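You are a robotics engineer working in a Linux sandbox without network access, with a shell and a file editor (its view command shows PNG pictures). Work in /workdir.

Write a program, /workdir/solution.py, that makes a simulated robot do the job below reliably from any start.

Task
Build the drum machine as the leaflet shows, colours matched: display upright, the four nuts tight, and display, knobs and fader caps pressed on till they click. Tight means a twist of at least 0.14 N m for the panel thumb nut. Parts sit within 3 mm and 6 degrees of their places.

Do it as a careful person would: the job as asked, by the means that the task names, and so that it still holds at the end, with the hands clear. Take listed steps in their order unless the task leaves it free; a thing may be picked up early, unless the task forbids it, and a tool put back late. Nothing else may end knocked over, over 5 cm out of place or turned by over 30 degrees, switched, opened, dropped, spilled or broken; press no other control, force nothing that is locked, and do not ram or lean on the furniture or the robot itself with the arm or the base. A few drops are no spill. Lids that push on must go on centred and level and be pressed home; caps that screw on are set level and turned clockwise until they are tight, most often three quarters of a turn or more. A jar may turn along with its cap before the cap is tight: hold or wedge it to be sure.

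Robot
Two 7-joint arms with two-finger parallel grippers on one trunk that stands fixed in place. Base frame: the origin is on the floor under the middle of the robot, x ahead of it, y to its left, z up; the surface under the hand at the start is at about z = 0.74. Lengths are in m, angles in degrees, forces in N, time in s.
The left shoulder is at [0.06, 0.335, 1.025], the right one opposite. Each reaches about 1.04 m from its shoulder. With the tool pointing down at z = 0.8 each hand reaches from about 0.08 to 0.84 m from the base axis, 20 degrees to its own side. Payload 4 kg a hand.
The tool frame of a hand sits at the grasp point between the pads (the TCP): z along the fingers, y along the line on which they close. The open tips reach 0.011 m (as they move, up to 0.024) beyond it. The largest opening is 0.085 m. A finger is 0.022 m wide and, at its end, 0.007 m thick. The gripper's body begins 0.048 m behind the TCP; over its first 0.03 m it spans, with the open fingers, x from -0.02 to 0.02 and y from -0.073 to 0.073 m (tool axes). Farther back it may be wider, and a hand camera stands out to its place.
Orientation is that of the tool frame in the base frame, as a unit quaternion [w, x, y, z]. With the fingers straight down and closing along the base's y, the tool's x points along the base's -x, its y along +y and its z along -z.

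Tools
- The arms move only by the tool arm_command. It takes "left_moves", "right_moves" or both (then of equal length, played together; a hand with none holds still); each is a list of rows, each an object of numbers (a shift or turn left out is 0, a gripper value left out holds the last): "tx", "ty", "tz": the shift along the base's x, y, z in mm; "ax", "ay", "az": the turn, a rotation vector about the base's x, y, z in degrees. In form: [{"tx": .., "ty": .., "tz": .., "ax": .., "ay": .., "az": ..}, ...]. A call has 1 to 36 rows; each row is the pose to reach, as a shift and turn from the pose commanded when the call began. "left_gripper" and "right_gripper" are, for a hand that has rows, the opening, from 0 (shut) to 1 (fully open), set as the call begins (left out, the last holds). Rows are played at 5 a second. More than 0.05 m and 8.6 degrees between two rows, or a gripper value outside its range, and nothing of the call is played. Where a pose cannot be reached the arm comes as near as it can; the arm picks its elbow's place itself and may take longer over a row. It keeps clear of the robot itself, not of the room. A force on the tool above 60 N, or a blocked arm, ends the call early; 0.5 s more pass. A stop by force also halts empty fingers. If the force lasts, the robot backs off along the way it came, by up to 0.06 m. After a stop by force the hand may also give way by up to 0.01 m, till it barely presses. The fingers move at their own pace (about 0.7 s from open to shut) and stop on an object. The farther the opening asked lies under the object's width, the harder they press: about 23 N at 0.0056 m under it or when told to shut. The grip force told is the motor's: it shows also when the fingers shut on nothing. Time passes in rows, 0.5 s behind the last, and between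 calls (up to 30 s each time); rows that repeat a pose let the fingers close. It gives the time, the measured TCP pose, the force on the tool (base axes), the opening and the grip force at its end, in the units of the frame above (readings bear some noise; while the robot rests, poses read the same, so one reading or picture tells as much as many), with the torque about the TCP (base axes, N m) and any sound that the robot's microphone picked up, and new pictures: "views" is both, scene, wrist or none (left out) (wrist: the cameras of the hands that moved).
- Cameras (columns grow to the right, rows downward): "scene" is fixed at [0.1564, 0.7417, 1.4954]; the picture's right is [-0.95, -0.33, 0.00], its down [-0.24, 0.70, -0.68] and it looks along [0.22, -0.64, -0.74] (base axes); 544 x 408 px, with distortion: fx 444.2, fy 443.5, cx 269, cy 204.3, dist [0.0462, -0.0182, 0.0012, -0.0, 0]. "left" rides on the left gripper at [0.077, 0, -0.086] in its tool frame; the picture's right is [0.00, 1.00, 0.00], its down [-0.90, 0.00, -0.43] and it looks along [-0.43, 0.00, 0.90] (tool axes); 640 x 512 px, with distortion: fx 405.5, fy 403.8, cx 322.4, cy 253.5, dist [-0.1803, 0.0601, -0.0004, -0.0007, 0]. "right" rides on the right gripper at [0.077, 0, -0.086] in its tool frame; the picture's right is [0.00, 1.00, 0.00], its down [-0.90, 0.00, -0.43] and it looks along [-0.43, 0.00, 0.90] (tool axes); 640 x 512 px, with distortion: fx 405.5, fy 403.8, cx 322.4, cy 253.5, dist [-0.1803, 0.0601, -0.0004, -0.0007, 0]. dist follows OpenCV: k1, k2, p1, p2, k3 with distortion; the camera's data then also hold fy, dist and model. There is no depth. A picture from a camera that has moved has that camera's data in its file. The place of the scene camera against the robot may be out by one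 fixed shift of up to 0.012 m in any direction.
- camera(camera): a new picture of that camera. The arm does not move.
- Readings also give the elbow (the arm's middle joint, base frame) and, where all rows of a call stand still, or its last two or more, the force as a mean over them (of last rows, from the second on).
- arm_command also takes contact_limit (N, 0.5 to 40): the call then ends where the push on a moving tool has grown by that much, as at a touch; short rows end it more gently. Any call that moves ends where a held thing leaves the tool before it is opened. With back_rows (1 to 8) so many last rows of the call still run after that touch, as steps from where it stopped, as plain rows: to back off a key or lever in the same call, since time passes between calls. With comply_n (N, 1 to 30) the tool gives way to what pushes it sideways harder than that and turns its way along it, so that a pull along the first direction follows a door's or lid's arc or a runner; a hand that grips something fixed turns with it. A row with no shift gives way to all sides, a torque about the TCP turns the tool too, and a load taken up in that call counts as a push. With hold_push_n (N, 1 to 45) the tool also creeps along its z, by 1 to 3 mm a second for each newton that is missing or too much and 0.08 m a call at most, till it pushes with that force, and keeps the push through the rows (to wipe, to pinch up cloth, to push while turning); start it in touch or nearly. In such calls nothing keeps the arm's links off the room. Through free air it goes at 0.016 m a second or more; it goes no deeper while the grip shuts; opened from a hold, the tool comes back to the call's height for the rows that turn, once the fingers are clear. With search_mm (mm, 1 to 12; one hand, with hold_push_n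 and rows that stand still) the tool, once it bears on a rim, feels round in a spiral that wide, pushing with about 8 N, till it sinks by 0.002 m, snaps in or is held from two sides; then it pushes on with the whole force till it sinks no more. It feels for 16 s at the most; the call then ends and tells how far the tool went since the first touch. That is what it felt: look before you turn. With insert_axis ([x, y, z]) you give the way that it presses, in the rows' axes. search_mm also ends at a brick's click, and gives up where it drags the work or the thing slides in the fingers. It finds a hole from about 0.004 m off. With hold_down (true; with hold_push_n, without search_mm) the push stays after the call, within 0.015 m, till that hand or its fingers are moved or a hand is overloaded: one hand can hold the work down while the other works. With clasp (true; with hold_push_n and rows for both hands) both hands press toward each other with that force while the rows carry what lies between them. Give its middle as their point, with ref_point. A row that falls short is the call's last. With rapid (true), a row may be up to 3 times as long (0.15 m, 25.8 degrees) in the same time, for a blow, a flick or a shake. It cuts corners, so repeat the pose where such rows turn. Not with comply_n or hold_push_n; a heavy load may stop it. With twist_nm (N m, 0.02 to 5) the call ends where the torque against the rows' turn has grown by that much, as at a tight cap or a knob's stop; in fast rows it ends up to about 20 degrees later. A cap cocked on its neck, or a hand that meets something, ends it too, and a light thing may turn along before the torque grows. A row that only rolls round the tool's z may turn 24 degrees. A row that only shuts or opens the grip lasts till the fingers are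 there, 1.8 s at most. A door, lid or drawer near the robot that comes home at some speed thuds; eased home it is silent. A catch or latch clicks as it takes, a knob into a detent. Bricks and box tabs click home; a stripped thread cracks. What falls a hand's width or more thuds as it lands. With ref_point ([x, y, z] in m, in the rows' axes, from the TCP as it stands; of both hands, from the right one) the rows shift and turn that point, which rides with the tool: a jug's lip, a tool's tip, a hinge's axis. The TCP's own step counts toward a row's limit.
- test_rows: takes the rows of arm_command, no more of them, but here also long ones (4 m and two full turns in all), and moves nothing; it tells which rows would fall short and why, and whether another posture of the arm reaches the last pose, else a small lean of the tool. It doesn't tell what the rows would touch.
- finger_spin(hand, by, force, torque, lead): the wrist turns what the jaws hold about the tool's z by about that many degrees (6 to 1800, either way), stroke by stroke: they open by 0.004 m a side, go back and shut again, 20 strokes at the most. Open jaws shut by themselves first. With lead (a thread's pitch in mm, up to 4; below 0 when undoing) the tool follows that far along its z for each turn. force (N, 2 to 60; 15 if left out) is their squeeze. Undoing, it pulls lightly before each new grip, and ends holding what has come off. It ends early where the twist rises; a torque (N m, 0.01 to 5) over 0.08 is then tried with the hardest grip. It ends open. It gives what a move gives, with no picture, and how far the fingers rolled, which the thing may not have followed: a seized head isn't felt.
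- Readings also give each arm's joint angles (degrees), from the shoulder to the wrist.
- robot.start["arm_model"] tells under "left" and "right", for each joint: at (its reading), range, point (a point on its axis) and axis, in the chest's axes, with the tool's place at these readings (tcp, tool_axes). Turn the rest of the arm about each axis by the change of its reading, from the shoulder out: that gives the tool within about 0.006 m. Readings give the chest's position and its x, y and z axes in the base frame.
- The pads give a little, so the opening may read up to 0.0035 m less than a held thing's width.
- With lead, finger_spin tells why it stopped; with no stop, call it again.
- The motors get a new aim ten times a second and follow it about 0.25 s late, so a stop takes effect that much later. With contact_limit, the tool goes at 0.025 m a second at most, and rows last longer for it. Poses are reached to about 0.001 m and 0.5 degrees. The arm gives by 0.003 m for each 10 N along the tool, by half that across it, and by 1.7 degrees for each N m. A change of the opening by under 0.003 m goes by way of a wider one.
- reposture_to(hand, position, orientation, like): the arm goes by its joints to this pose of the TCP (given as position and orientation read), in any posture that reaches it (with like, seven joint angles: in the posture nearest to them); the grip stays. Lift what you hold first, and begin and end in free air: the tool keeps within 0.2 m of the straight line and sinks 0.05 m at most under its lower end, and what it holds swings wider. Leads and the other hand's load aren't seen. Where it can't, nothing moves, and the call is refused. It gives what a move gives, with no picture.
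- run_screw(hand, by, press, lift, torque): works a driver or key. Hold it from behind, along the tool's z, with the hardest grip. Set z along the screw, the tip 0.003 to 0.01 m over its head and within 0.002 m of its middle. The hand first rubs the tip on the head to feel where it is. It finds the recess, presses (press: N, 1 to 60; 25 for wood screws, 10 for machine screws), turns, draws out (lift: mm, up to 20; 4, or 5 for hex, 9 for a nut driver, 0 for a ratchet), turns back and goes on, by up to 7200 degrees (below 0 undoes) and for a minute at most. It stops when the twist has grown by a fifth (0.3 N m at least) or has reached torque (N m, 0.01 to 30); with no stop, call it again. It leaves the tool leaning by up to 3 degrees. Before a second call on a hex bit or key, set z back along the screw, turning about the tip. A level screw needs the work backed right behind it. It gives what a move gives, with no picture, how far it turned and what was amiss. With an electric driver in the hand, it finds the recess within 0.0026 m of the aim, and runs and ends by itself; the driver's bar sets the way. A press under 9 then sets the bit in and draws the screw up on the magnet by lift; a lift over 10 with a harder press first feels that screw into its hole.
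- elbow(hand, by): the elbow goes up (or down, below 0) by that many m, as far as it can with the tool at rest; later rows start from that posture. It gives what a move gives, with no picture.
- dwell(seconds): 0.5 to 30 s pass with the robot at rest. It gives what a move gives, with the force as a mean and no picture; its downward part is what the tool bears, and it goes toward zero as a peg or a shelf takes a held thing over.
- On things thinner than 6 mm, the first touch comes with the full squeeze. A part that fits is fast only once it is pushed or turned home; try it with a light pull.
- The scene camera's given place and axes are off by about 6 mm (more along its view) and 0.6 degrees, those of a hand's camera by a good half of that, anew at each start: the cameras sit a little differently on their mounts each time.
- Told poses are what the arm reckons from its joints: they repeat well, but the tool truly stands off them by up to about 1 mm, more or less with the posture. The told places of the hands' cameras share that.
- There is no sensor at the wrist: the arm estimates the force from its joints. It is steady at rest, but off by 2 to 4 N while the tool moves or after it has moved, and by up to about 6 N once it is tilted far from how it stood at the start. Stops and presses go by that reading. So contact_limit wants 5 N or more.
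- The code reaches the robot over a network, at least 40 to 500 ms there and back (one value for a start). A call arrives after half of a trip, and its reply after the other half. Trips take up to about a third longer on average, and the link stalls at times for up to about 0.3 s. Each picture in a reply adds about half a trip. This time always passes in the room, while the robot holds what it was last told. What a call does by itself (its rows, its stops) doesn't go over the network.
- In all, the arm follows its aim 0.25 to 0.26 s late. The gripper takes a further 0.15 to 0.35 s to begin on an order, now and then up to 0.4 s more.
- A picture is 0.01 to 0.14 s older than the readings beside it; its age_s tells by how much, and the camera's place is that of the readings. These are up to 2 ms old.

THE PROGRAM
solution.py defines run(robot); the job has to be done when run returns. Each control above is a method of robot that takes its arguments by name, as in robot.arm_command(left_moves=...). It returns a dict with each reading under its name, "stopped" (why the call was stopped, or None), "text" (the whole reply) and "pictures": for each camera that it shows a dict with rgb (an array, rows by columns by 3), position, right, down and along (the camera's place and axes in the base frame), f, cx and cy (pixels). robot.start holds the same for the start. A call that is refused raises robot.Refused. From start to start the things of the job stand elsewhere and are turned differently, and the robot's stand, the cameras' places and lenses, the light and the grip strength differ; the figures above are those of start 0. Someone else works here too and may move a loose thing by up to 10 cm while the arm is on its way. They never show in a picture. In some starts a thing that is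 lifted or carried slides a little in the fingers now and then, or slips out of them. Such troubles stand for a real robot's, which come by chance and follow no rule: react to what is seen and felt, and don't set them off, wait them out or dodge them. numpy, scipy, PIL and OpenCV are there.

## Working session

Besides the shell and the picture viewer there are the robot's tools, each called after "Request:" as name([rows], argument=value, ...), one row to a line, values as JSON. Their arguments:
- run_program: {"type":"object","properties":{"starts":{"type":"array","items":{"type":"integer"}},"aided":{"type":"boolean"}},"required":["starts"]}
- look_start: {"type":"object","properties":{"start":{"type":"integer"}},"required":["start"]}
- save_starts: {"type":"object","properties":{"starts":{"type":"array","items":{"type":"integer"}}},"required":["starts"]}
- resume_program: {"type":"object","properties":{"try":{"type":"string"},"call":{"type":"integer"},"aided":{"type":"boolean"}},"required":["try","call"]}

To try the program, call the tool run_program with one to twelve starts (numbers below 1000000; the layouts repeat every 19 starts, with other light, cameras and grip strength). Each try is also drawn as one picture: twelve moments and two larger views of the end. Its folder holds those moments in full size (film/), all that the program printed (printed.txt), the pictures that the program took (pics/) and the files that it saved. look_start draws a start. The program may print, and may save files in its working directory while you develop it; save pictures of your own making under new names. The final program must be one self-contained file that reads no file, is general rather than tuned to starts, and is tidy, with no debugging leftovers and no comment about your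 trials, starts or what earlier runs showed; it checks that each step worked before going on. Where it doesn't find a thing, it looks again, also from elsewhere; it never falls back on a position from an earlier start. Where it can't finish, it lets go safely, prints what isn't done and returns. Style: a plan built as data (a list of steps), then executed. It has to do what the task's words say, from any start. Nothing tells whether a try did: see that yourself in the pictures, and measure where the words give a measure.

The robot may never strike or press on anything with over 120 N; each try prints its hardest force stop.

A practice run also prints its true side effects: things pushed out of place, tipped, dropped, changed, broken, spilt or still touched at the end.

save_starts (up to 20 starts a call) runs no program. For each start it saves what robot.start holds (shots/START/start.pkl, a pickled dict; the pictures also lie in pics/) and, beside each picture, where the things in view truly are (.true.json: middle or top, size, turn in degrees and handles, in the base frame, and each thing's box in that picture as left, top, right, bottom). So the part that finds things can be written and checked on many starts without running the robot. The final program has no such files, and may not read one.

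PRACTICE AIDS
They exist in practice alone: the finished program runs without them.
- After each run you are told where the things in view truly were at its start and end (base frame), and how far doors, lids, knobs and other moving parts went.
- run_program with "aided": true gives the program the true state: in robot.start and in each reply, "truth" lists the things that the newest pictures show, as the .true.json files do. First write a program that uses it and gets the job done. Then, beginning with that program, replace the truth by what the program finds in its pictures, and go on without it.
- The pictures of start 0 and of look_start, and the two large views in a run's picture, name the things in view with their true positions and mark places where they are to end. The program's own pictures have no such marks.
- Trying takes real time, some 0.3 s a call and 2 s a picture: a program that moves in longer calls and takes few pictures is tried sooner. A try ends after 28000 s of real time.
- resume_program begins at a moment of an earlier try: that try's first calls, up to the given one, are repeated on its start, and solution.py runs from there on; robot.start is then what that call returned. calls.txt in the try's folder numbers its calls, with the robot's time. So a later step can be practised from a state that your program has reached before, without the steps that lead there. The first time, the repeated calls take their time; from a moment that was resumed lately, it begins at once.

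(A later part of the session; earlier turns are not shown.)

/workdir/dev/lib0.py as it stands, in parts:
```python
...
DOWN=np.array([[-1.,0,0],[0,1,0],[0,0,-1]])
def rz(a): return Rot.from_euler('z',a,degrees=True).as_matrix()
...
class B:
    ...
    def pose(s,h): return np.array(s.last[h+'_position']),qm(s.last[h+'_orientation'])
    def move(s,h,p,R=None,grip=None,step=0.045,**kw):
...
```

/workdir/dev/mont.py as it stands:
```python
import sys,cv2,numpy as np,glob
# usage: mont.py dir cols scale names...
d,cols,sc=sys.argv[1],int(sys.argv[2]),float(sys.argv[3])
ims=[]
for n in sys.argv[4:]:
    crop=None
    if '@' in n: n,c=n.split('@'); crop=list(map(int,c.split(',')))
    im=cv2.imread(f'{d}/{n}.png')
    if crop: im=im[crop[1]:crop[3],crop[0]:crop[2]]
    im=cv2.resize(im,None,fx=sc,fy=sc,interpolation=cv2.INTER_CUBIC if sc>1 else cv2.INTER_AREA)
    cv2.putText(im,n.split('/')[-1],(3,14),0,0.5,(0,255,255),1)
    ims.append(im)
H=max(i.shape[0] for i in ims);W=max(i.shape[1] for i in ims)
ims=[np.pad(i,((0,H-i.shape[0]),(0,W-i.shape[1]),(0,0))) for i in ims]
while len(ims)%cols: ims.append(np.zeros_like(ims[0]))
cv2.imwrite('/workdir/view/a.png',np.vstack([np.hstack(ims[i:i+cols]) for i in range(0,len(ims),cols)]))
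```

View /workdir/view/a.png

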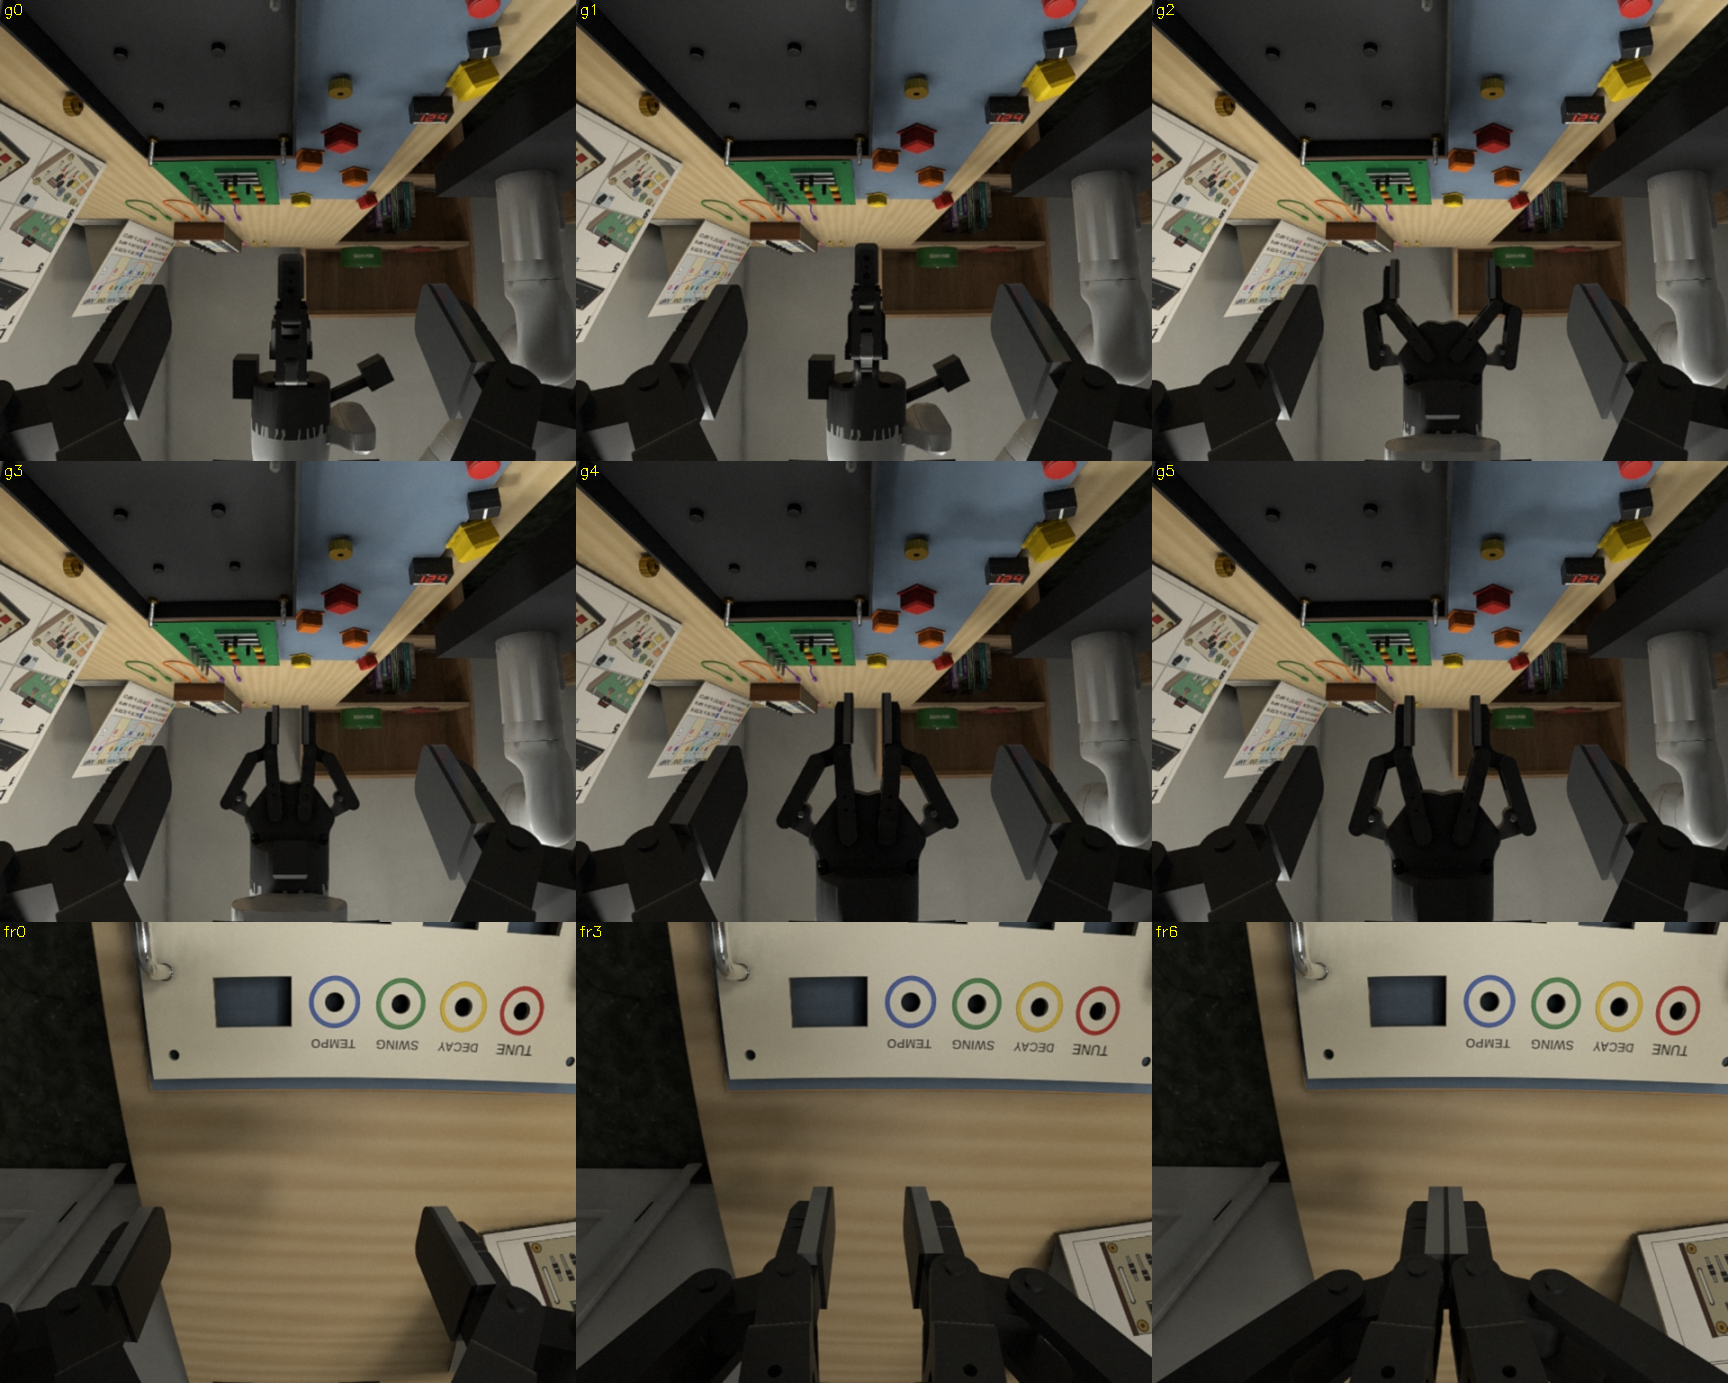

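```bash
cd /workdir; cat dev/lib0.py > solution.py; cat >> solution.py <<'E'
def run(robot):
    b=B(robot)
    tgt=np.array([0.52,0.20,0.86]); R=rz(60)@DOWN
    def show(tag):
        p,Rm=b.pose('left'); print(f'{tag:14s}',np.round((p-tgt)*1000,1),np.round(Rot.from_matrix(Rm@R.T).as_rotvec(degrees=True),2),b.last['left_joint angles'],b.last['left_contact_force'])
    def rows(rs,tag,**kw):
        b.last=robot.arm_command(left_moves=rs,**kw); show(tag)
    b.move('left',tgt,R); show('arrive')
    for k in range(3): rows([{'tx':0}],'zero')
    rows([{'tx':0}]*10,'zero10')
    b.last=robot.dwell(seconds=2); show('dwell')
    for k in range(5): rows([{'tx':0.3}],'x+.3')
    for k in range(5): rows([{'tx':-0.3}],'x-.3')
    for k in range(4): rows([{'az':0.2}],'az+.2')
    for k in range(4): rows([{'az':-0.2}],'az-.2')
    for k in range(3):
        rows([{'tz':20}],'up'); rows([{'tz':-20}],'down')
    for k in range(2):
        rows([{'tz':20}],'up'); rows([{'tz':-2*i} for i in range(1,11)],'down slow')
    for k in range(2):
        rows([{'tx':20}],'x20'); rows([{'tx':-20}],'back')
    for k in range(8): rows([{'tz':-2}],'z-2')
    rows([{'tz':16}],'up')
    rows([{'tz':-10}],'cl',contact_limit=6)
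    rows([{'tz':10}],'cl',contact_limit=6)
    print(b.last['text'])
E
```

```text
(no output)
```

Request:
run_program(starts=[0])

```text
start 0: the program ran to its end; ended at 57 s after 49 calls; force stops 0; side effects: none; picture: runs/006_start0/film.png
truly, at the start (base frame, m): drum machine case middle [0.53, 0.04, 0.769], turned -90.0 degrees; drum circuit board middle [0.55, 0.33, 0.776], turned -90.0 degrees; red drum pad middle [0.305, 0.448, 0.757], turned 159.0 degrees; orange drum pad middle [0.427, 0.221, 0.759], turned -16.0 degrees; yellow drum pad middle [0.431, 0.428, 0.759], turned 123.0 degrees; red drum pad middle [0.396, 0.153, 0.759], turned -38.0 degrees; orange drum pad middle [0.358, 0.288, 0.759], turned 57.0 degrees; yellow drum pad middle [0.303, 0.034, 0.756], turned -179.0 degrees; drum machine panel middle [0.547, -0.25, 0.777], turned -90.0 degrees; tempo display middle [0.322, 0.084, 0.758], turned -174.0 degrees; panel thumb nut middle [0.41, 0.053, 0.755], turned -147.0 degrees; panel thumb nut middle [0.657, 0.084, 0.749], turned -89.0 degrees; panel thumb nut middle [0.416, -0.091, 0.755], turned -123.0 degrees; panel thumb nut middle [0.281, -0.159, 0.746], turned 68.0 degrees; red encoder knob middle [0.343, -0.055, 0.758], turned 15.0 degrees; yellow encoder knob middle [0.395, -0.158, 0.758], turned 6.0 degrees
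truly, at the end (base frame, m): drum machine case middle [0.53, 0.04, 0.769], turned -90.0 degrees; drum circuit board middle [0.55, 0.33, 0.776], turned -90.0 degrees; red drum pad middle [0.305, 0.448, 0.757], turned 159.0 degrees; orange drum pad middle [0.427, 0.221, 0.759], turned -16.0 degrees; yellow drum pad middle [0.431, 0.428, 0.759], turned 123.0 degrees; red drum pad middle [0.396, 0.153, 0.759], turned -38.0 degrees; orange drum pad middle [0.358, 0.288, 0.759], turned 57.0 degrees; yellow drum pad middle [0.303, 0.034, 0.756], turned -179.0 degrees; drum machine panel middle [0.547, -0.25, 0.777], turned -90.0 degrees; tempo display middle [0.322, 0.084, 0.758], turned -174.0 degrees; panel thumb nut middle [0.41, 0.053, 0.755], turned -147.0 degrees; panel thumb nut middle [0.657, 0.084, 0.749], turned -89.0 degrees; panel thumb nut middle [0.416, -0.091, 0.755], turned -123.0 degrees; panel thumb nut middle [0.281, -0.159, 0.746], turned 68.0 degrees; red encoder knob middle [0.343, -0.055, 0.758], turned 15.0 degrees; yellow encoder knob middle [0.395, -0.158, 0.758], turned 6.0 degrees
0, 50.5, 97.5] [0.4, 0.3, 1.6]
x20            [20.2  0.2  0.6] [-0.02  0.26 -0.1 ] [8.1, 37.3, -10.9, 91.0, 8.1, 52.8, 98.3] [-0.4, 0.8, 0.6]
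back           [-0.1 -0.2 -0.1] [ 0.04  0.16 -0.1 ] [8.5, 35.2, -11.1, 95.3, 8.2, 50.4, 97.3] [0.4, 0.9, 0.6]
x20            [20.3  0.1  0.2] [-0.07  0.36 -0.1 ] [8.0, 37.3, -11.1, 90.9, 8.3, 52.8, 98.2] [-1.8, 0.4, 0.9]
back           [ 0.  -0.3  0. ] [ 0.04  0.16 -0.1 ] [8.3, 35.2, -11.3, 95.3, 8.4, 50.4, 97.1] [0.5, 0.4, 1.6]
z-2            [ 0.  -0.2 -2.6] [-0.02  0.26 -0.1 ] [8.3, 35.5, -11.3, 95.3, 8.5, 50.3, 97.1] [0.5, 0.6, 1.5]
z-2            [ 0.2 -0.3 -4.3] [-0.02  0.26 -0.1 ] [8.3, 35.7, -11.3, 95.4, 8.5, 50.0, 97.1] [-0.1, 0.1, 1.3]
z-2            [ 0.4 -0.2 -6.1] [-0.02  0.26 -0.1 ] [8.3, 35.8, -11.3, 95.5, 8.6, 49.7, 97.0] [-0.2, -0.3, 1.6]
z-2            [ 0.2 -0.3 -8.3] [-0.02  0.26 -0.1 ] [8.3, 36.0, -11.2, 95.6, 8.6, 49.4, 97.0] [0.1, 0.0, 1.1]
z-2            [  0.3  -0.4 -10.1] [-0.06  0.1  -0.1 ] [8.3, 36.2, -11.2, 95.8, 8.7, 49.1, 96.9] [-0.7, 1.1, 1.2]
z-2            [  0.3  -0.2 -11.7] [-0.02  0.26 -0.1 ] [8.4, 36.3, -11.2, 95.9, 8.7, 48.9, 96.9] [-0.9, 1.0, 1.3]
z-2            [  0.3  -0.1 -14. ] [-0.02  0.26 -0.1 ] [8.4, 36.6, -11.2, 95.9, 8.8, 48.6, 96.9] [-0.4, 1.1, 1.4]
z-2            [  0.4  -0.2 -15.8] [-0.02  0.26 -0.1 ] [8.4, 36.7, -11.1, 96.0, 8.8, 48.3, 96.8] [0.9, 0.0, 1.8]
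up             [ 0.1 -0.2  0.1] [-0.06  0.1  -0.1 ] [8.1, 35.2, -11.6, 95.2, 8.6, 50.5, 97.0] [0.8, 1.4, 0.6]
cl             [  0.2  -0.4 -10.3] [-0.02  0.26 -0.1 ] [8.2, 36.3, -11.4, 95.7, 8.8, 49.1, 96.8] [0.0, 0.7, 2.0]
cl             [-0.1 -0.7  0.1] [-0.06  0.1  -0.1 ] [8.1, 35.2, -11.7, 95.2, 8.6, 50.5, 96.9] [-0.6, 0.5, 0.2]
time: 57.3
left_position: [0.5199, 0.1993, 0.8601]
left_orientation: [-0.001, -0.499, 0.866, 0.0]
left_contact_force: [-0.6, 0.5, 0.2]
left_ft_torque: [0.08, -0.1, -0.09]
left_grip_width: 0.0853
left_finger_force: 0.0
left_joint angles: [8.1, 35.2, -11.7, 95.2, 8.6, 50.5, 96.9]
left_elbow: [0.3001, 0.3021, 1.3689]
right_position: [0.4637, -0.2841, 1.077]
right_orientation: [0.001, 0.0, 1.0, 0.0]
right_contact_force: [3.4, 0.8, 0.1]
right_ft_torque: [-0.12, 0.46, 0.01]
right_grip_width: 0.0853
right_finger_force: 0.0
right_joint angles: [-40.8, 31.9, -79.8, 84.2, 31.4, 89.6, 142.6]
right_elbow: [0.2171, -0.4799, 1.3851]
left joints allow a turn about the tool's z of: [120.0, -330.0]
chest position: [-0.0, -0.0001, 1.0248]
chest axes: [[1.0, 0.0, 0.0], [0.0, 1.0, 0.0], [0.0, 0.0, 1.0]]
```

```bash
cd /workdir; head -60 runs/006_start0/printed.txt | cut -c1-130
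```

```text
move left [0.52 0.2  0.86] got [0.5198 0.1997 0.86  ] ang 0.26 None [8.4, 35.2, -11.1, 95.2, 8.2, 50.6, 97.2]
arrive         [-0.2 -0.3  0. ] [-0.02  0.26  0.  ] [8.4, 35.2, -11.1, 95.2, 8.2, 50.6, 97.2] [1.1, 1.1, 2.0]
zero           [-0.3  0.1  0.1] [-0.02  0.26 -0.16] [8.4, 35.2, -11.1, 95.3, 8.2, 50.5, 97.4] [1.5, 1.5, 1.0]
zero           [-0.3  0.1  0. ] [-0.02  0.26 -0.16] [8.4, 35.2, -11.1, 95.3, 8.2, 50.6, 97.4] [0.7, 1.6, 1.4]
zero           [-0.3  0.1  0. ] [-0.02  0.26 -0.16] [8.4, 35.2, -11.1, 95.3, 8.2, 50.6, 97.4] [1.0, 1.5, 1.1]
zero10         [-0.3  0.1  0. ] [-0.02  0.26 -0.16] [8.4, 35.2, -11.1, 95.3, 8.2, 50.6, 97.4] [0.8, 1.0, 1.1]
dwell          [-0.3  0.1  0. ] [-0.02  0.26 -0.16] [8.4, 35.2, -11.1, 95.3, 8.2, 50.6, 97.4] [0.2, 1.7, 1.1]
x+.3           [-0.3  0.1  0. ] [-0.02  0.26 -0.16] [8.4, 35.2, -11.1, 95.3, 8.2, 50.6, 97.4] [-0.1, 1.6, 1.4]
x+.3           [0.7 0.4 0.1] [-0.02  0.26 -0.16] [8.3, 35.3, -11.1, 95.1, 8.2, 50.6, 97.4] [0.0, 1.3, 1.0]
x+.3           [ 0.9 -0.6 -0.1] [-0.02  0.26 -0.16] [8.4, 35.3, -11.1, 95.0, 8.2, 50.7, 97.3] [-0.7, 2.0, 1.4]
x+.3           [ 0.9 -0.6 -0.1] [-0.02  0.26 -0.16] [8.4, 35.3, -11.1, 95.0, 8.2, 50.7, 97.3] [-0.9, 1.9, 1.2]
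x+.3           [ 2.1 -0.2  0.1] [-0.02  0.26 -0.16] [8.3, 35.4, -11.1, 94.8, 8.2, 50.8, 97.4] [-1.3, 1.4, 0.8]
x-.3           [ 2.  -0.2  0.1] [-0.02  0.26 -0.16] [8.3, 35.4, -11.1, 94.8, 8.2, 50.8, 97.4] [-1.3, 1.1, 0.6]
x-.3           [ 0.9 -0.5 -0.1] [-0.02  0.26 -0.16] [8.4, 35.3, -11.2, 95.0, 8.2, 50.7, 97.3] [-0.2, 0.6, 0.9]
x-.3           [ 1.  -0.4 -0.1] [-0.02  0.26 -0.16] [8.4, 35.3, -11.2, 95.0, 8.2, 50.7, 97.3] [0.2, 0.9, 1.1]
x-.3           [ 0.9 -0.5 -0.1] [-0.02  0.26 -0.16] [8.4, 35.3, -11.2, 95.0, 8.2, 50.7, 97.3] [0.2, 0.8, 1.0]
x-.3           [0.2 0.  0.2] [-0.06  0.1  -0.16] [8.3, 35.2, -11.2, 95.2, 8.3, 50.5, 97.3] [0.5, 0.8, 1.5]
az+.2          [ 0.2 -0.1 -0.2] [-0.02  0.26  0.41] [8.4, 35.3, -11.0, 95.2, 8.1, 50.6, 96.9] [-0.5, 1.0, 0.6]
az+.2          [ 0.3 -0.1 -0.1] [-0.02  0.26  0.41] [8.4, 35.2, -11.0, 95.2, 8.2, 50.6, 96.9] [-0.7, 0.8, 0.2]
az+.2          [ 0.3 -0.1 -0.1] [-0.02  0.26  0.41] [8.4, 35.2, -11.0, 95.2, 8.2, 50.6, 96.9] [-0.7, 0.5, 0.2]
az+.2          [ 0.3 -0.2 -0.1] [-0.02  0.26  0.93] [8.5, 35.2, -10.9, 95.2, 8.1, 50.6, 96.5] [-0.8, 0.4, 0.1]
az-.2          [ 0.3 -0.1 -0.1] [-0.02  0.26  0.93] [8.5, 35.2, -10.9, 95.2, 8.1, 50.6, 96.5] [-1.0, 0.7, 0.0]
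az-.2          [ 0.3 -0.1 -0.1] [-0.02  0.26  0.41] [8.4, 35.2, -11.1, 95.2, 8.2, 50.6, 96.9] [0.3, -0.4, 0.7]
az-.2          [ 0.3 -0.1 -0.1] [-0.02  0.26  0.41] [8.4, 35.2, -11.1, 95.2, 8.2, 50.6, 96.9] [0.3, -0.6, 0.5]
az-.2          [ 0.3 -0.1  0. ] [-0.02  0.26 -0.1 ] [8.3, 35.3, -11.2, 95.2, 8.3, 50.6, 97.3] [0.2, -0.9, 0.8]
up             [ 0.3  0.  20.1] [-0.06  0.1  -0.1 ] [8.0, 33.6, -11.7, 93.8, 7.9, 53.6, 97.6] [-0.4, -1.5, 0.5]
down           [ 0.2 -0.4  0.4] [-0.02  0.26 -0.1 ] [8.2, 35.3, -11.4, 95.0, 8.5, 50.7, 97.1] [-1.0, 0.3, 0.3]
up             [ 0.3  0.1 20.1] [-0.06  0.1  -0.1 ] [7.8, 33.6, -11.9, 93.9, 8.1, 53.6, 97.5] [1.0, 0.8, 0.3]
down           [-0.1 -0.3  0.3] [-0.02  0.26 -0.1 ] [8.1, 35.3, -11.7, 95.1, 8.6, 50.7, 96.9] [-0.1, 0.3, 0.6]
up             [ 0.1  0.4 20.4] [-0.06  0.1  -0.1 ] [8.7, 33.4, -10.5, 93.9, 7.1, 53.5, 98.4] [-0.5, 0.4, 0.6]
down           [ 0.3 -0.2 -0.3] [-0.02  0.26 -0.25] [8.9, 35.3, -10.3, 95.1, 7.6, 50.6, 97.9] [-0.5, 0.1, 1.1]
up             [ 0.3  0.3 19.8] [-0.06  0.1  -0.1 ] [8.6, 33.5, -10.8, 93.9, 7.3, 53.5, 98.1] [-1.4, 1.3, 0.4]
down slow      [0.1 0.  0. ] [-0.02  0.26 -0.1 ] [8.7, 35.2, -10.6, 95.2, 7.8, 50.6, 97.7] [-0.1, 0.1, 1.8]
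up             [ 0.3 -0.2 21. ] [-0.06  0.1  -0.1 ] [8.4, 33.4, -11.1, 93.8, 7.5, 53.6, 98.0] [-1.1, 0.2, 1.6]
down slow      [ 0.   0.  -0.3] [-0.02  0.26 -0.1 ] [8.6, 35.2, -10.8, 95.2, 8.0, 50.5, 97.5] [0.4, 0.3, 1.6]
x20            [20.2  0.2  0.6] [-0.02  0.26 -0.1 ] [8.1, 37.3, -10.9, 91.0, 8.1, 52.8, 98.3] [-0.4, 0.8, 0.6]
back           [-0.1 -0.2 -0.1] [ 0.04  0.16 -0.1 ] [8.5, 35.2, -11.1, 95.3, 8.2, 50.4, 97.3] [0.4, 0.9, 0.6]
x20            [20.3  0.1  0.2] [-0.07  0.36 -0.1 ] [8.0, 37.3, -11.1, 90.9, 8.3, 52.8, 98.2] [-1.8, 0.4, 0.9]
back           [ 0.  -0.3  0. ] [ 0.04  0.16 -0.1 ] [8.3, 35.2, -11.3, 95.3, 8.4, 50.4, 97.1] [0.5, 0.4, 1.6]
z-2            [ 0.  -0.2 -2.6] [-0.02  0.26 -0.1 ] [8.3, 35.5, -11.3, 95.3, 8.5, 50.3, 97.1] [0.5, 0.6, 1.5]
z-2            [ 0.2 -0.3 -4.3] [-0.02  0.26 -0.1 ] [8.3, 35.7, -11.3, 95.4, 8.5, 50.0, 97.1] [-0.1, 0.1, 1.3]
z-2            [ 0.4 -0.2 -6.1] [-0.02  0.26 -0.1 ] [8.3, 35.8, -11.3, 95.5, 8.6, 49.7, 97.0] [-0.2, -0.3, 1.6]
z-2            [ 0.2 -0.3 -8.3] [-0.02  0.26 -0.1 ] [8.3, 36.0, -11.2, 95.6, 8.6, 49.4, 97.0] [0.1, 0.0, 1.1]
z-2            [  0.3  -0.4 -10.1] [-0.06  0.1  -0.1 ] [8.3, 36.2, -11.2, 95.8, 8.7, 49.1, 96.9] [-0.7, 1.1, 1.2]
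z-2            [  0.3  -0.2 -11.7] [-0.02  0.26 -0.1 ] [8.4, 36.3, -11.2, 95.9, 8.7, 48.9, 96.9] [-0.9, 1.0, 1.3]
z-2            [  0.3  -0.1 -14. ] [-0.02  0.26 -0.1 ] [8.4, 36.6, -11.2, 95.9, 8.8, 48.6, 96.9] [-0.4, 1.1, 1.4]
z-2            [  0.4  -0.2 -15.8] [-0.02  0.26 -0.1 ] [8.4, 36.7, -11.1, 96.0, 8.8, 48.3, 96.8] [0.9, 0.0, 1.8]
up             [ 0.1 -0.2  0.1] [-0.06  0.1  -0.1 ] [8.1, 35.2, -11.6, 95.2, 8.6, 50.5, 97.0] [0.8, 1.4, 0.6]
cl             [  0.2  -0.4 -10.3] [-0.02  0.26 -0.1 ] [8.2, 36.3, -11.4, 95.7, 8.8, 49.1, 96.8] [0.0, 0.7, 2.0]
cl             [-0.1 -0.7  0.1] [-0.06  0.1  -0.1 ] [8.1, 35.2, -11.7, 95.2, 8.6, 50.5, 96.9] [-0.6, 0.5, 0.2]
time: 57.3
left_position: [0.5199, 0.1993, 0.8601]
left_orientation: [-0.001, -0.499, 0.866, 0.0]
left_contact_force: [-0.6, 0.5, 0.2]
left_ft_torque: [0.08, -0.1, -0.09]
left_grip_width: 0.0853
left_finger_force: 0.0
left_joint angles: [8.1, 35.2, -11.7, 95.2, 8.6, 50.5, 96.9]
left_elbow: [0.3001, 0.3021, 1.3689]
right_position: [0.4637, -0.2841, 1.077]
```

```bash
cd /workdir; mkdir -p src; cat > src/10_geometry.py <<'E'
import itertools
from dataclasses import dataclass, field

import cv2
import numpy as np
from scipy.spatial.transform import Rotation

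MM = 0.001
X, Y, Z = np.eye(3)
HANDS = ("left", "right")


# ---------------------------------------------------------------- frames

def unit(v):
    v = np.asarray(v, float)
    return v / (np.linalg.norm(v, axis=-1, keepdims=True) + 1e-12)


def frame(rot=None, pos=(0, 0, 0)):
    pose = np.eye(4)
    if rot is not None:
        pose[:3, :3] = rot
    pose[:3, 3] = pos
    return pose


def turn(axis, degrees):
    return Rotation.from_rotvec(unit(axis) * degrees, degrees=True).as_matrix()


def turn_vector(rot):
    return Rotation.from_matrix(rot).as_rotvec(degrees=True)


def shift(x=0.0, y=0.0, z=0.0):
    return frame(None, (x, y, z))


def inverse(pose):
    return frame(pose[:3, :3].T, -pose[:3, :3].T @ pose[:3, 3])


def carry(pose, points):
    return np.asarray(points) @ pose[:3, :3].T + pose[:3, 3]


def nudge(pose, step):
    """The pose moved in its own axes by a shift (m) and a rotation vector (rad)."""
    return pose @ frame(cv2.Rodrigues(np.array(step[3:6], float))[0], step[:3])


def heading(pose):
    return np.degrees(np.arctan2(pose[1, 0] - pose[0, 1], pose[0, 0] + pose[1, 1]))


def tilt(pose):
    return np.degrees(np.arccos(np.clip(pose[2, 2], -1, 1)))


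def level(pose):
    return frame(turn(Z, heading(pose)), pose[:3, 3])


def gap(a, b):
    """Distance (m) and angle (degrees) between two poses."""
    return np.linalg.norm(a[:3, 3] - b[:3, 3]), np.linalg.norm(turn_vector(a[:3, :3] @ b[:3, :3].T))
E
cat > src/20_shapes.py <<'E'


# ---------------------------------------------------------------- shapes

def oblong(width, depth, x=0.0, y=0.0):
    return np.array([[-1, -1], [1, -1], [1, 1], [-1, 1]]) * [width / 2, depth / 2] + [x, y]


def circle(diameter, x=0.0, y=0.0, corners=32):
    a = np.arange(corners) * 2 * np.pi / corners
    return np.c_[np.cos(a), np.sin(a)] * diameter / 2 + [x, y]


def at_height(outline, z):
    return np.c_[outline, np.full(len(outline), z)] * MM


class Solid:
    """A convex body between two level outlines, in mm. `plain` ones hide things but show no edges."""

    def __init__(self, outline, bottom, top, upper=None, plain=False):
        low, high = at_height(outline, bottom), at_height(outline if upper is None else upper, top)
        low2, high2 = np.roll(low, -1, 0), np.roll(high, -1, 0)
        sides = unit(np.cross(low2 - low, high - low))
        self.corners = np.r_[low, high]
        self.normals = np.r_[sides, [Z, -Z]]
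        self.offsets = np.r_[(sides * low).sum(1), top * MM, -bottom * MM]
        self.edges = []
        for i in range(0 if plain else len(low)):
            self.edges += [(low[i], low2[i], sides[i], -Z, False), (high[i], high2[i], sides[i], Z, False),
                           (low[i], high[i], sides[i], sides[i - 1], len(low) > 8)]

    def depth(self, points):
        """How far the points lie inside; negative outside."""
        return (self.offsets - points @ self.normals.T).min(-1)

    def hides(self, points, eye):
        room = self.offsets - 0.00005 - points @ self.normals.T
        rate = (eye - points) @ self.normals.T
        with np.errstate(divide="ignore", invalid="ignore"):
            t = room / rate
        enter = np.where(rate < 0, t, 0).max(1)
        leave = np.where(rate > 0, t, 1).min(1)
        return (np.maximum(enter, 0) < leave) & ~((rate == 0) & (room < 0)).any(1)


class Shape:
    """Solids and flat marks, with points spread along all their edges."""

    def __init__(self, solids, marks=(), spacing=1.5):
        self.solids = solids
        self.corners = np.concatenate([s.corners for s in solids])
        edges = [e for s in solids for e in s.edges]
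        for outline, z, facing in marks:
            ring = at_height(outline, z)
            edges += [(a, b, Z * facing, Z * facing, False) for a, b in zip(ring, np.roll(ring, -1, 0))]
        rows, owed = [], 0.0
        for a, b, first, second, smooth in edges:
            share = np.linalg.norm(b - a) / (spacing * MM)
            if smooth:
                count = max(1, round(share))
            else:
                count = int(owed + share + 0.5)
                owed += share - count
            for k in range(count):
                rows.append(np.r_[a + (b - a) * (k + 0.5) / count, unit(b - a), first, second, smooth])
        rows = np.array(rows)
        self.points, self.along, self.first, self.second = (rows[:, i:i + 3] for i in (0, 3, 6, 9))
        self.smooth = rows[:, 12] > 0

    def hidden(self, points, eye):
        hidden = np.zeros(len(points), bool)
        for solid in self.solids:
            hidden |= solid.hides(points, eye)
        return hidden

    def visible(self, eye):
        """Indices of the edge points seen from `eye`, and which of them lie on an outline."""
        a = (self.first * (eye - self.points)).sum(1) > 0
        b = (self.second * (eye - self.points)).sum(1) > 0
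        index = np.flatnonzero(np.where(self.smooth, a != b, a | b))
        index = index[~self.hidden(self.points[index], eye)]
        return index, (a != b)[index]
E
cat > dev/fit0.py <<'E'
exec(open('/workdir/src/10_geometry.py').read()); exec(open('/workdir/src/20_shapes.py').read())
import pickle
class View:
    def __init__(s,p):
        s.rgb=p['rgb']; s.K=(p['f'],p['fy'],p['cx'],p['cy']); s.dist=np.array(p['dist'])
        u,_,vt=np.linalg.svd(np.c_[p['right'],p['down'],p['along']])
        s.told=frame(u@vt,p['position']); s.fix=np.eye(4); s.read=p.get('read')
        s.tone=cv2.GaussianBlur(np.sqrt(s.rgb.astype(np.float32)+4)*16,(0,0),0.6)
    @property
    def pose(s): return s.told@s.fix
    def pixels(s,c):
        x=c[...,0]/c[...,2]; y=c[...,1]/c[...,2]; k1,k2,p1,p2,k3=s.dist; r=x*x+y*y
        g=1+k1*r+k2*r*r
        return np.stack([s.K[0]*(x*g+2*p1*x*y+p2*(r+2*x*x))+s.K[2],s.K[1]*(y*g+p1*(r+2*y*y)+2*p2*x*y)+s.K[3]],-1)
    def project(s,P): return s.pixels(carry(inverse(s.pose),P))
    def edges(s,shape,pose,reach,ymax=325):
        rel=inverse(s.pose)@pose
        idx,sil=shape.visible(inverse(rel)[:3,3])
        c=carry(rel,shape.points[idx]); uv=s.pixels(c)
        t=unit(s.pixels(carry(rel,shape.points[idx]+shape.along[idx]*1e-4))-uv)
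        ok=(uv[:,0]>5)&(uv[:,0]<634)&(uv[:,1]>5)&(uv[:,1]<ymax)&(np.hypot(c[:,0],c[:,1])<1.3*c[:,2])
        idx,uv,t=idx[ok],uv[ok],t[ok]
        if not len(idx): return idx,uv,t,np.zeros(0)
        n=np.c_[-t[:,1],t[:,0]]
        st=0.5; o=np.arange(-reach-1,reach+1.01,st)
        prof=0
        for a in(-1,0,1):
            g=(uv[:,None]+o[None,:,None]*n[:,None]+a*t[:,None]).astype(np.float32)
            prof=prof+cv2.remap(s.tone,g[...,0],g[...,1],cv2.INTER_CUBIC,borderMode=cv2.BORDER_REPLICATE)/3
        m=np.linalg.norm(prof[:,2:]-prof[:,:-2],axis=2); o=o[1:-1]
        pk=(m[:,1:-1]>=m[:,:-2])&(m[:,1:-1]>m[:,2:])
        sc=np.where(pk,np.minimum(m[:,1:-1],25)*np.exp(-0.5*(o[1:-1]/(0.7*reach))**2),0)
        k=sc.argmax(1)+1; i=np.arange(len(k))
        a,b,c=m[i,k-1],m[i,k],m[i,k+1]
        d=o[k]+st*0.5*(a-c)/(a-2*b+c-1e-6)
        w=np.clip((b-4)/12,0,1)*(sc.max(1)>0)
        d=np.where(w>0,d,0)
        return idx,uv+d[:,None]*n,n,w
def load(p): return View(pickle.load(open(p,'rb')))
def solve(res,n,w,scale,prior=None,iters=4,eps=1e-5):
    x=np.zeros(n)
    r0=res(x); J=np.stack([(res(np.eye(n)[i]*eps)-r0)/eps for i in range(n)],1)
    for _ in range(iters):
        r=r0+J@x; W=w/(1+(r/scale)**2)
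        H=J.T@(J*W[:,None]); g=J.T@(W*r0)
        if prior is not None: H=H+np.diag(prior[0]); g=g+prior[0]*prior[1]
        x=-np.linalg.solve(H+1e-6*np.eye(n),g)
    return x,r0+J@x,H
def draw(v,shape,pose,sc=2,box=None):
    im=cv2.resize(v.rgb[:,:,::-1],None,fx=sc,fy=sc,interpolation=cv2.INTER_CUBIC)
    idx,_=shape.visible(carry(inverse(pose),v.pose[:3,3]))
    for u in v.project(carry(pose,shape.points[idx])):
        if abs(u).max()<2000: cv2.circle(im,(int(round((u[0]+.5)*sc-.5)),int(round((u[1]+.5)*sc-.5))),0 if sc<4 else 1,(255,0,255),-1)
    if box is not None: im=im[max(0,box[1]*sc):box[3]*sc,max(0,box[0]*sc):box[2]*sc]
    return im
E
cat > dev/cal0.py <<'E'
exec(open('/workdir/dev/fit0.py').read())
POSTS=[(x,y) for x in(-112,112) for y in(-72,72)]
STEMS=[(x,y) for y in(-6,-50) for x in(-72,-28,16)]
board=Shape([Solid(oblong(240,160),-1.6,0)]+[Solid(oblong(16,7,x,21),0,1.5) for x in(-60,-20,20)],[(circle(6,x,y),0,1) for x,y in POSTS],3)
board=Shape([Solid(oblong(240,160),-.01,0)],[(circle(6,x,y),0,1) for x,y in POSTS],2)
panel=Shape([Solid(oblong(250,170),-.01,0)],[(circle(5.6,x,y),0,1) for x,y in POSTS]+[(oblong(28,28,x,y),0,1) for x,y in STEMS]+[(oblong(38,24,69,46),0,1)]+[(circle(d,x,46),0,1) for x in(-74,-40,-6,28) for d in(9,22,26)],2)
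def calib(views,shape,T,verbose=True):
    fix=np.eye(4); acc=np.zeros(6)
    for reach in(14,10,7,5,3,2,1.5,1.5):
        for v in views: v.fix=fix
        obs=[v.edges(shape,T,reach) for v in views]
        def res(x):
            F=nudge(fix,x[:6]);P=nudge(T,x[6:])
            return np.concatenate([((v.pixels(carry(inverse(v.told@F)@P,shape.points[i]))-e)*n).sum(1) for v,(i,e,n,w) in zip(views,obs)])
        w=np.concatenate([o[3] for o in obs])
        pr=np.r_[[1/.004**2]*3,[1/.006**2]*3,[0]*6]*3
        x,r,H=solve(res,12,w,reach/3,(pr,np.r_[acc,[0]*6]))
        fix=nudge(fix,x[:6]);T=nudge(T,x[6:]);acc+=x[:6]
    for v in views: v.fix=fix
    if verbose: print('fix',np.round(fix[:3,3]*1000,2),np.round(turn_vector(fix[:3,:3]),3),'T',np.round(T[:3,3],4),round(heading(T),3),round(tilt(T),3),'rms',np.sqrt((w*r*r).sum()/w.sum()).round(3))
    return fix,T
def track(views,shape,T,reaches=(3,2,1.5,1.5)):
    for reach in reaches:
        obs=[v.edges(shape,T,reach) for v in views]
        def res(x):
            P=nudge(T,x)
            return np.concatenate([((v.project(carry(P,shape.points[i]))-e)*n).sum(1) for v,(i,e,n,w) in zip(views,obs)])
        w=np.concatenate([o[3] for o in obs])
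        x,r,H=solve(res,6,w,reach/3); T=nudge(T,x)
    return T,np.sqrt((w*r*r).sum()/w.sum())
if __name__=='__main__':
  for pre,shape,c in(('cl',board,(.55,.33,.763)),('cr',panel,(.547,-.25,.764))):
    V=[load(f'/workdir/runs/005_start0/{pre}{i}.pkl') for i in range(9)]
    T0=frame(turn(Z,-90),c)
    calib(V[:4],shape,T0); calib(V[4:],shape,T0)
    fix,T=calib(V,shape,T0)
    for v in V:
        P,rms=track([v],shape,T); print('  ',np.round((P[:3,3]-T[:3,3])*1000,2),np.round(turn_vector(P[:3,:3]@T[:3,:3].T),2),round(rms,3))
    pickle.dump((fix,T),open(f'/workdir/dev/{pre}_fix0.pkl','wb'))
    cv2.imwrite(f'/workdir/view/{pre}.png',draw(V[0],shape,T,2,(0,0,640,330)))
E
time python3 dev/cal0.py; python3 dev/mont.py view 1 1 cl cr
```

```text
fix [ 2.27 -1.57 -0.26] [-0.322  0.153  0.045] T [0.5506 0.3299 0.7648] -90.004 0.045 rms 0.31
fix [ 1.83 -1.79  1.24] [-0.253  0.229  0.057] T [0.5508 0.3299 0.7633] -90.013 0.128 rms 0.271
fix [ 2.04 -2.27  1.35] [-0.316  0.201  0.059] T [0.5506 0.3299 0.763 ] -90.019 0.042 rms 0.299
   [-0.02  0.01  0.17] [-0.02  0.08  0.  ] 0.182
   [ 0.14  0.01 -0.16] [ 0.25 -0.02  0.1 ] 0.259
   [-0.15 -0.27 -0.04] [ 0.38  0.18 -0.07] 0.327
   [-0.09 -0.03 -0.15] [ 0.01 -0.09 -0.01] 0.224
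   [ 0.27 -0.1  -0.26] [0.08 0.14 0.02] 0.173
   [-0.15  0.35 -0.04] [-0.07 -0.13 -0.06] 0.127
   [-0.12  0.04 -0.06] [-0.02 -0.08 -0.01] 0.099
   [-0.1   0.    0.09] [-0.01 -0.11 -0.  ] 0.269
   [ 0.02 -0.37  0.2 ] [ 0.23 -0.12 -0.01] 0.407
fix [-0.49  0.79  1.05] [-0.181 -0.054  0.013] T [ 0.5472 -0.2495  0.7638] -90.045 0.094 rms 0.411
fix [-0.83  1.01  0.46] [-0.172  0.008  0.037] T [ 0.5472 -0.2494  0.7646] -90.083 0.121 rms 0.425
fix [-0.78  1.03  0.37] [-0.192  0.009  0.018] T [ 0.5472 -0.2494  0.7647] -90.047 0.123 rms 0.428
   [ 0.02 -0.02 -0.27] [ 0.09 -0.02  0.01] 0.391
   [-0.15  0.03  0.1 ] [ 0.1  -0.04 -0.01] 0.34
   [ 0.08 -0.18 -0.18] [-0.03  0.12  0.02] 0.381
   [ 0.05  0.08 -0.09] [-0.04 -0.01  0.04] 0.457
   [-0.1  -0.14  0.24] [-0.02 -0.11 -0.01] 0.376
   [-0.02  0.32  0.22] [-0.07  0.02 -0.08] 0.42
   [ 0.14  0.02 -0.03] [-0.04  0.08 -0.01] 0.395
   [-0.01 -0.04 -0.07] [ 0.06  0.03 -0.02] 0.389
   [ 0.02  0.21 -0.06] [ 0.05 -0.07  0.01] 0.36
real	0m4.423s
user	0m3.113s
sys	0m0.360s
```

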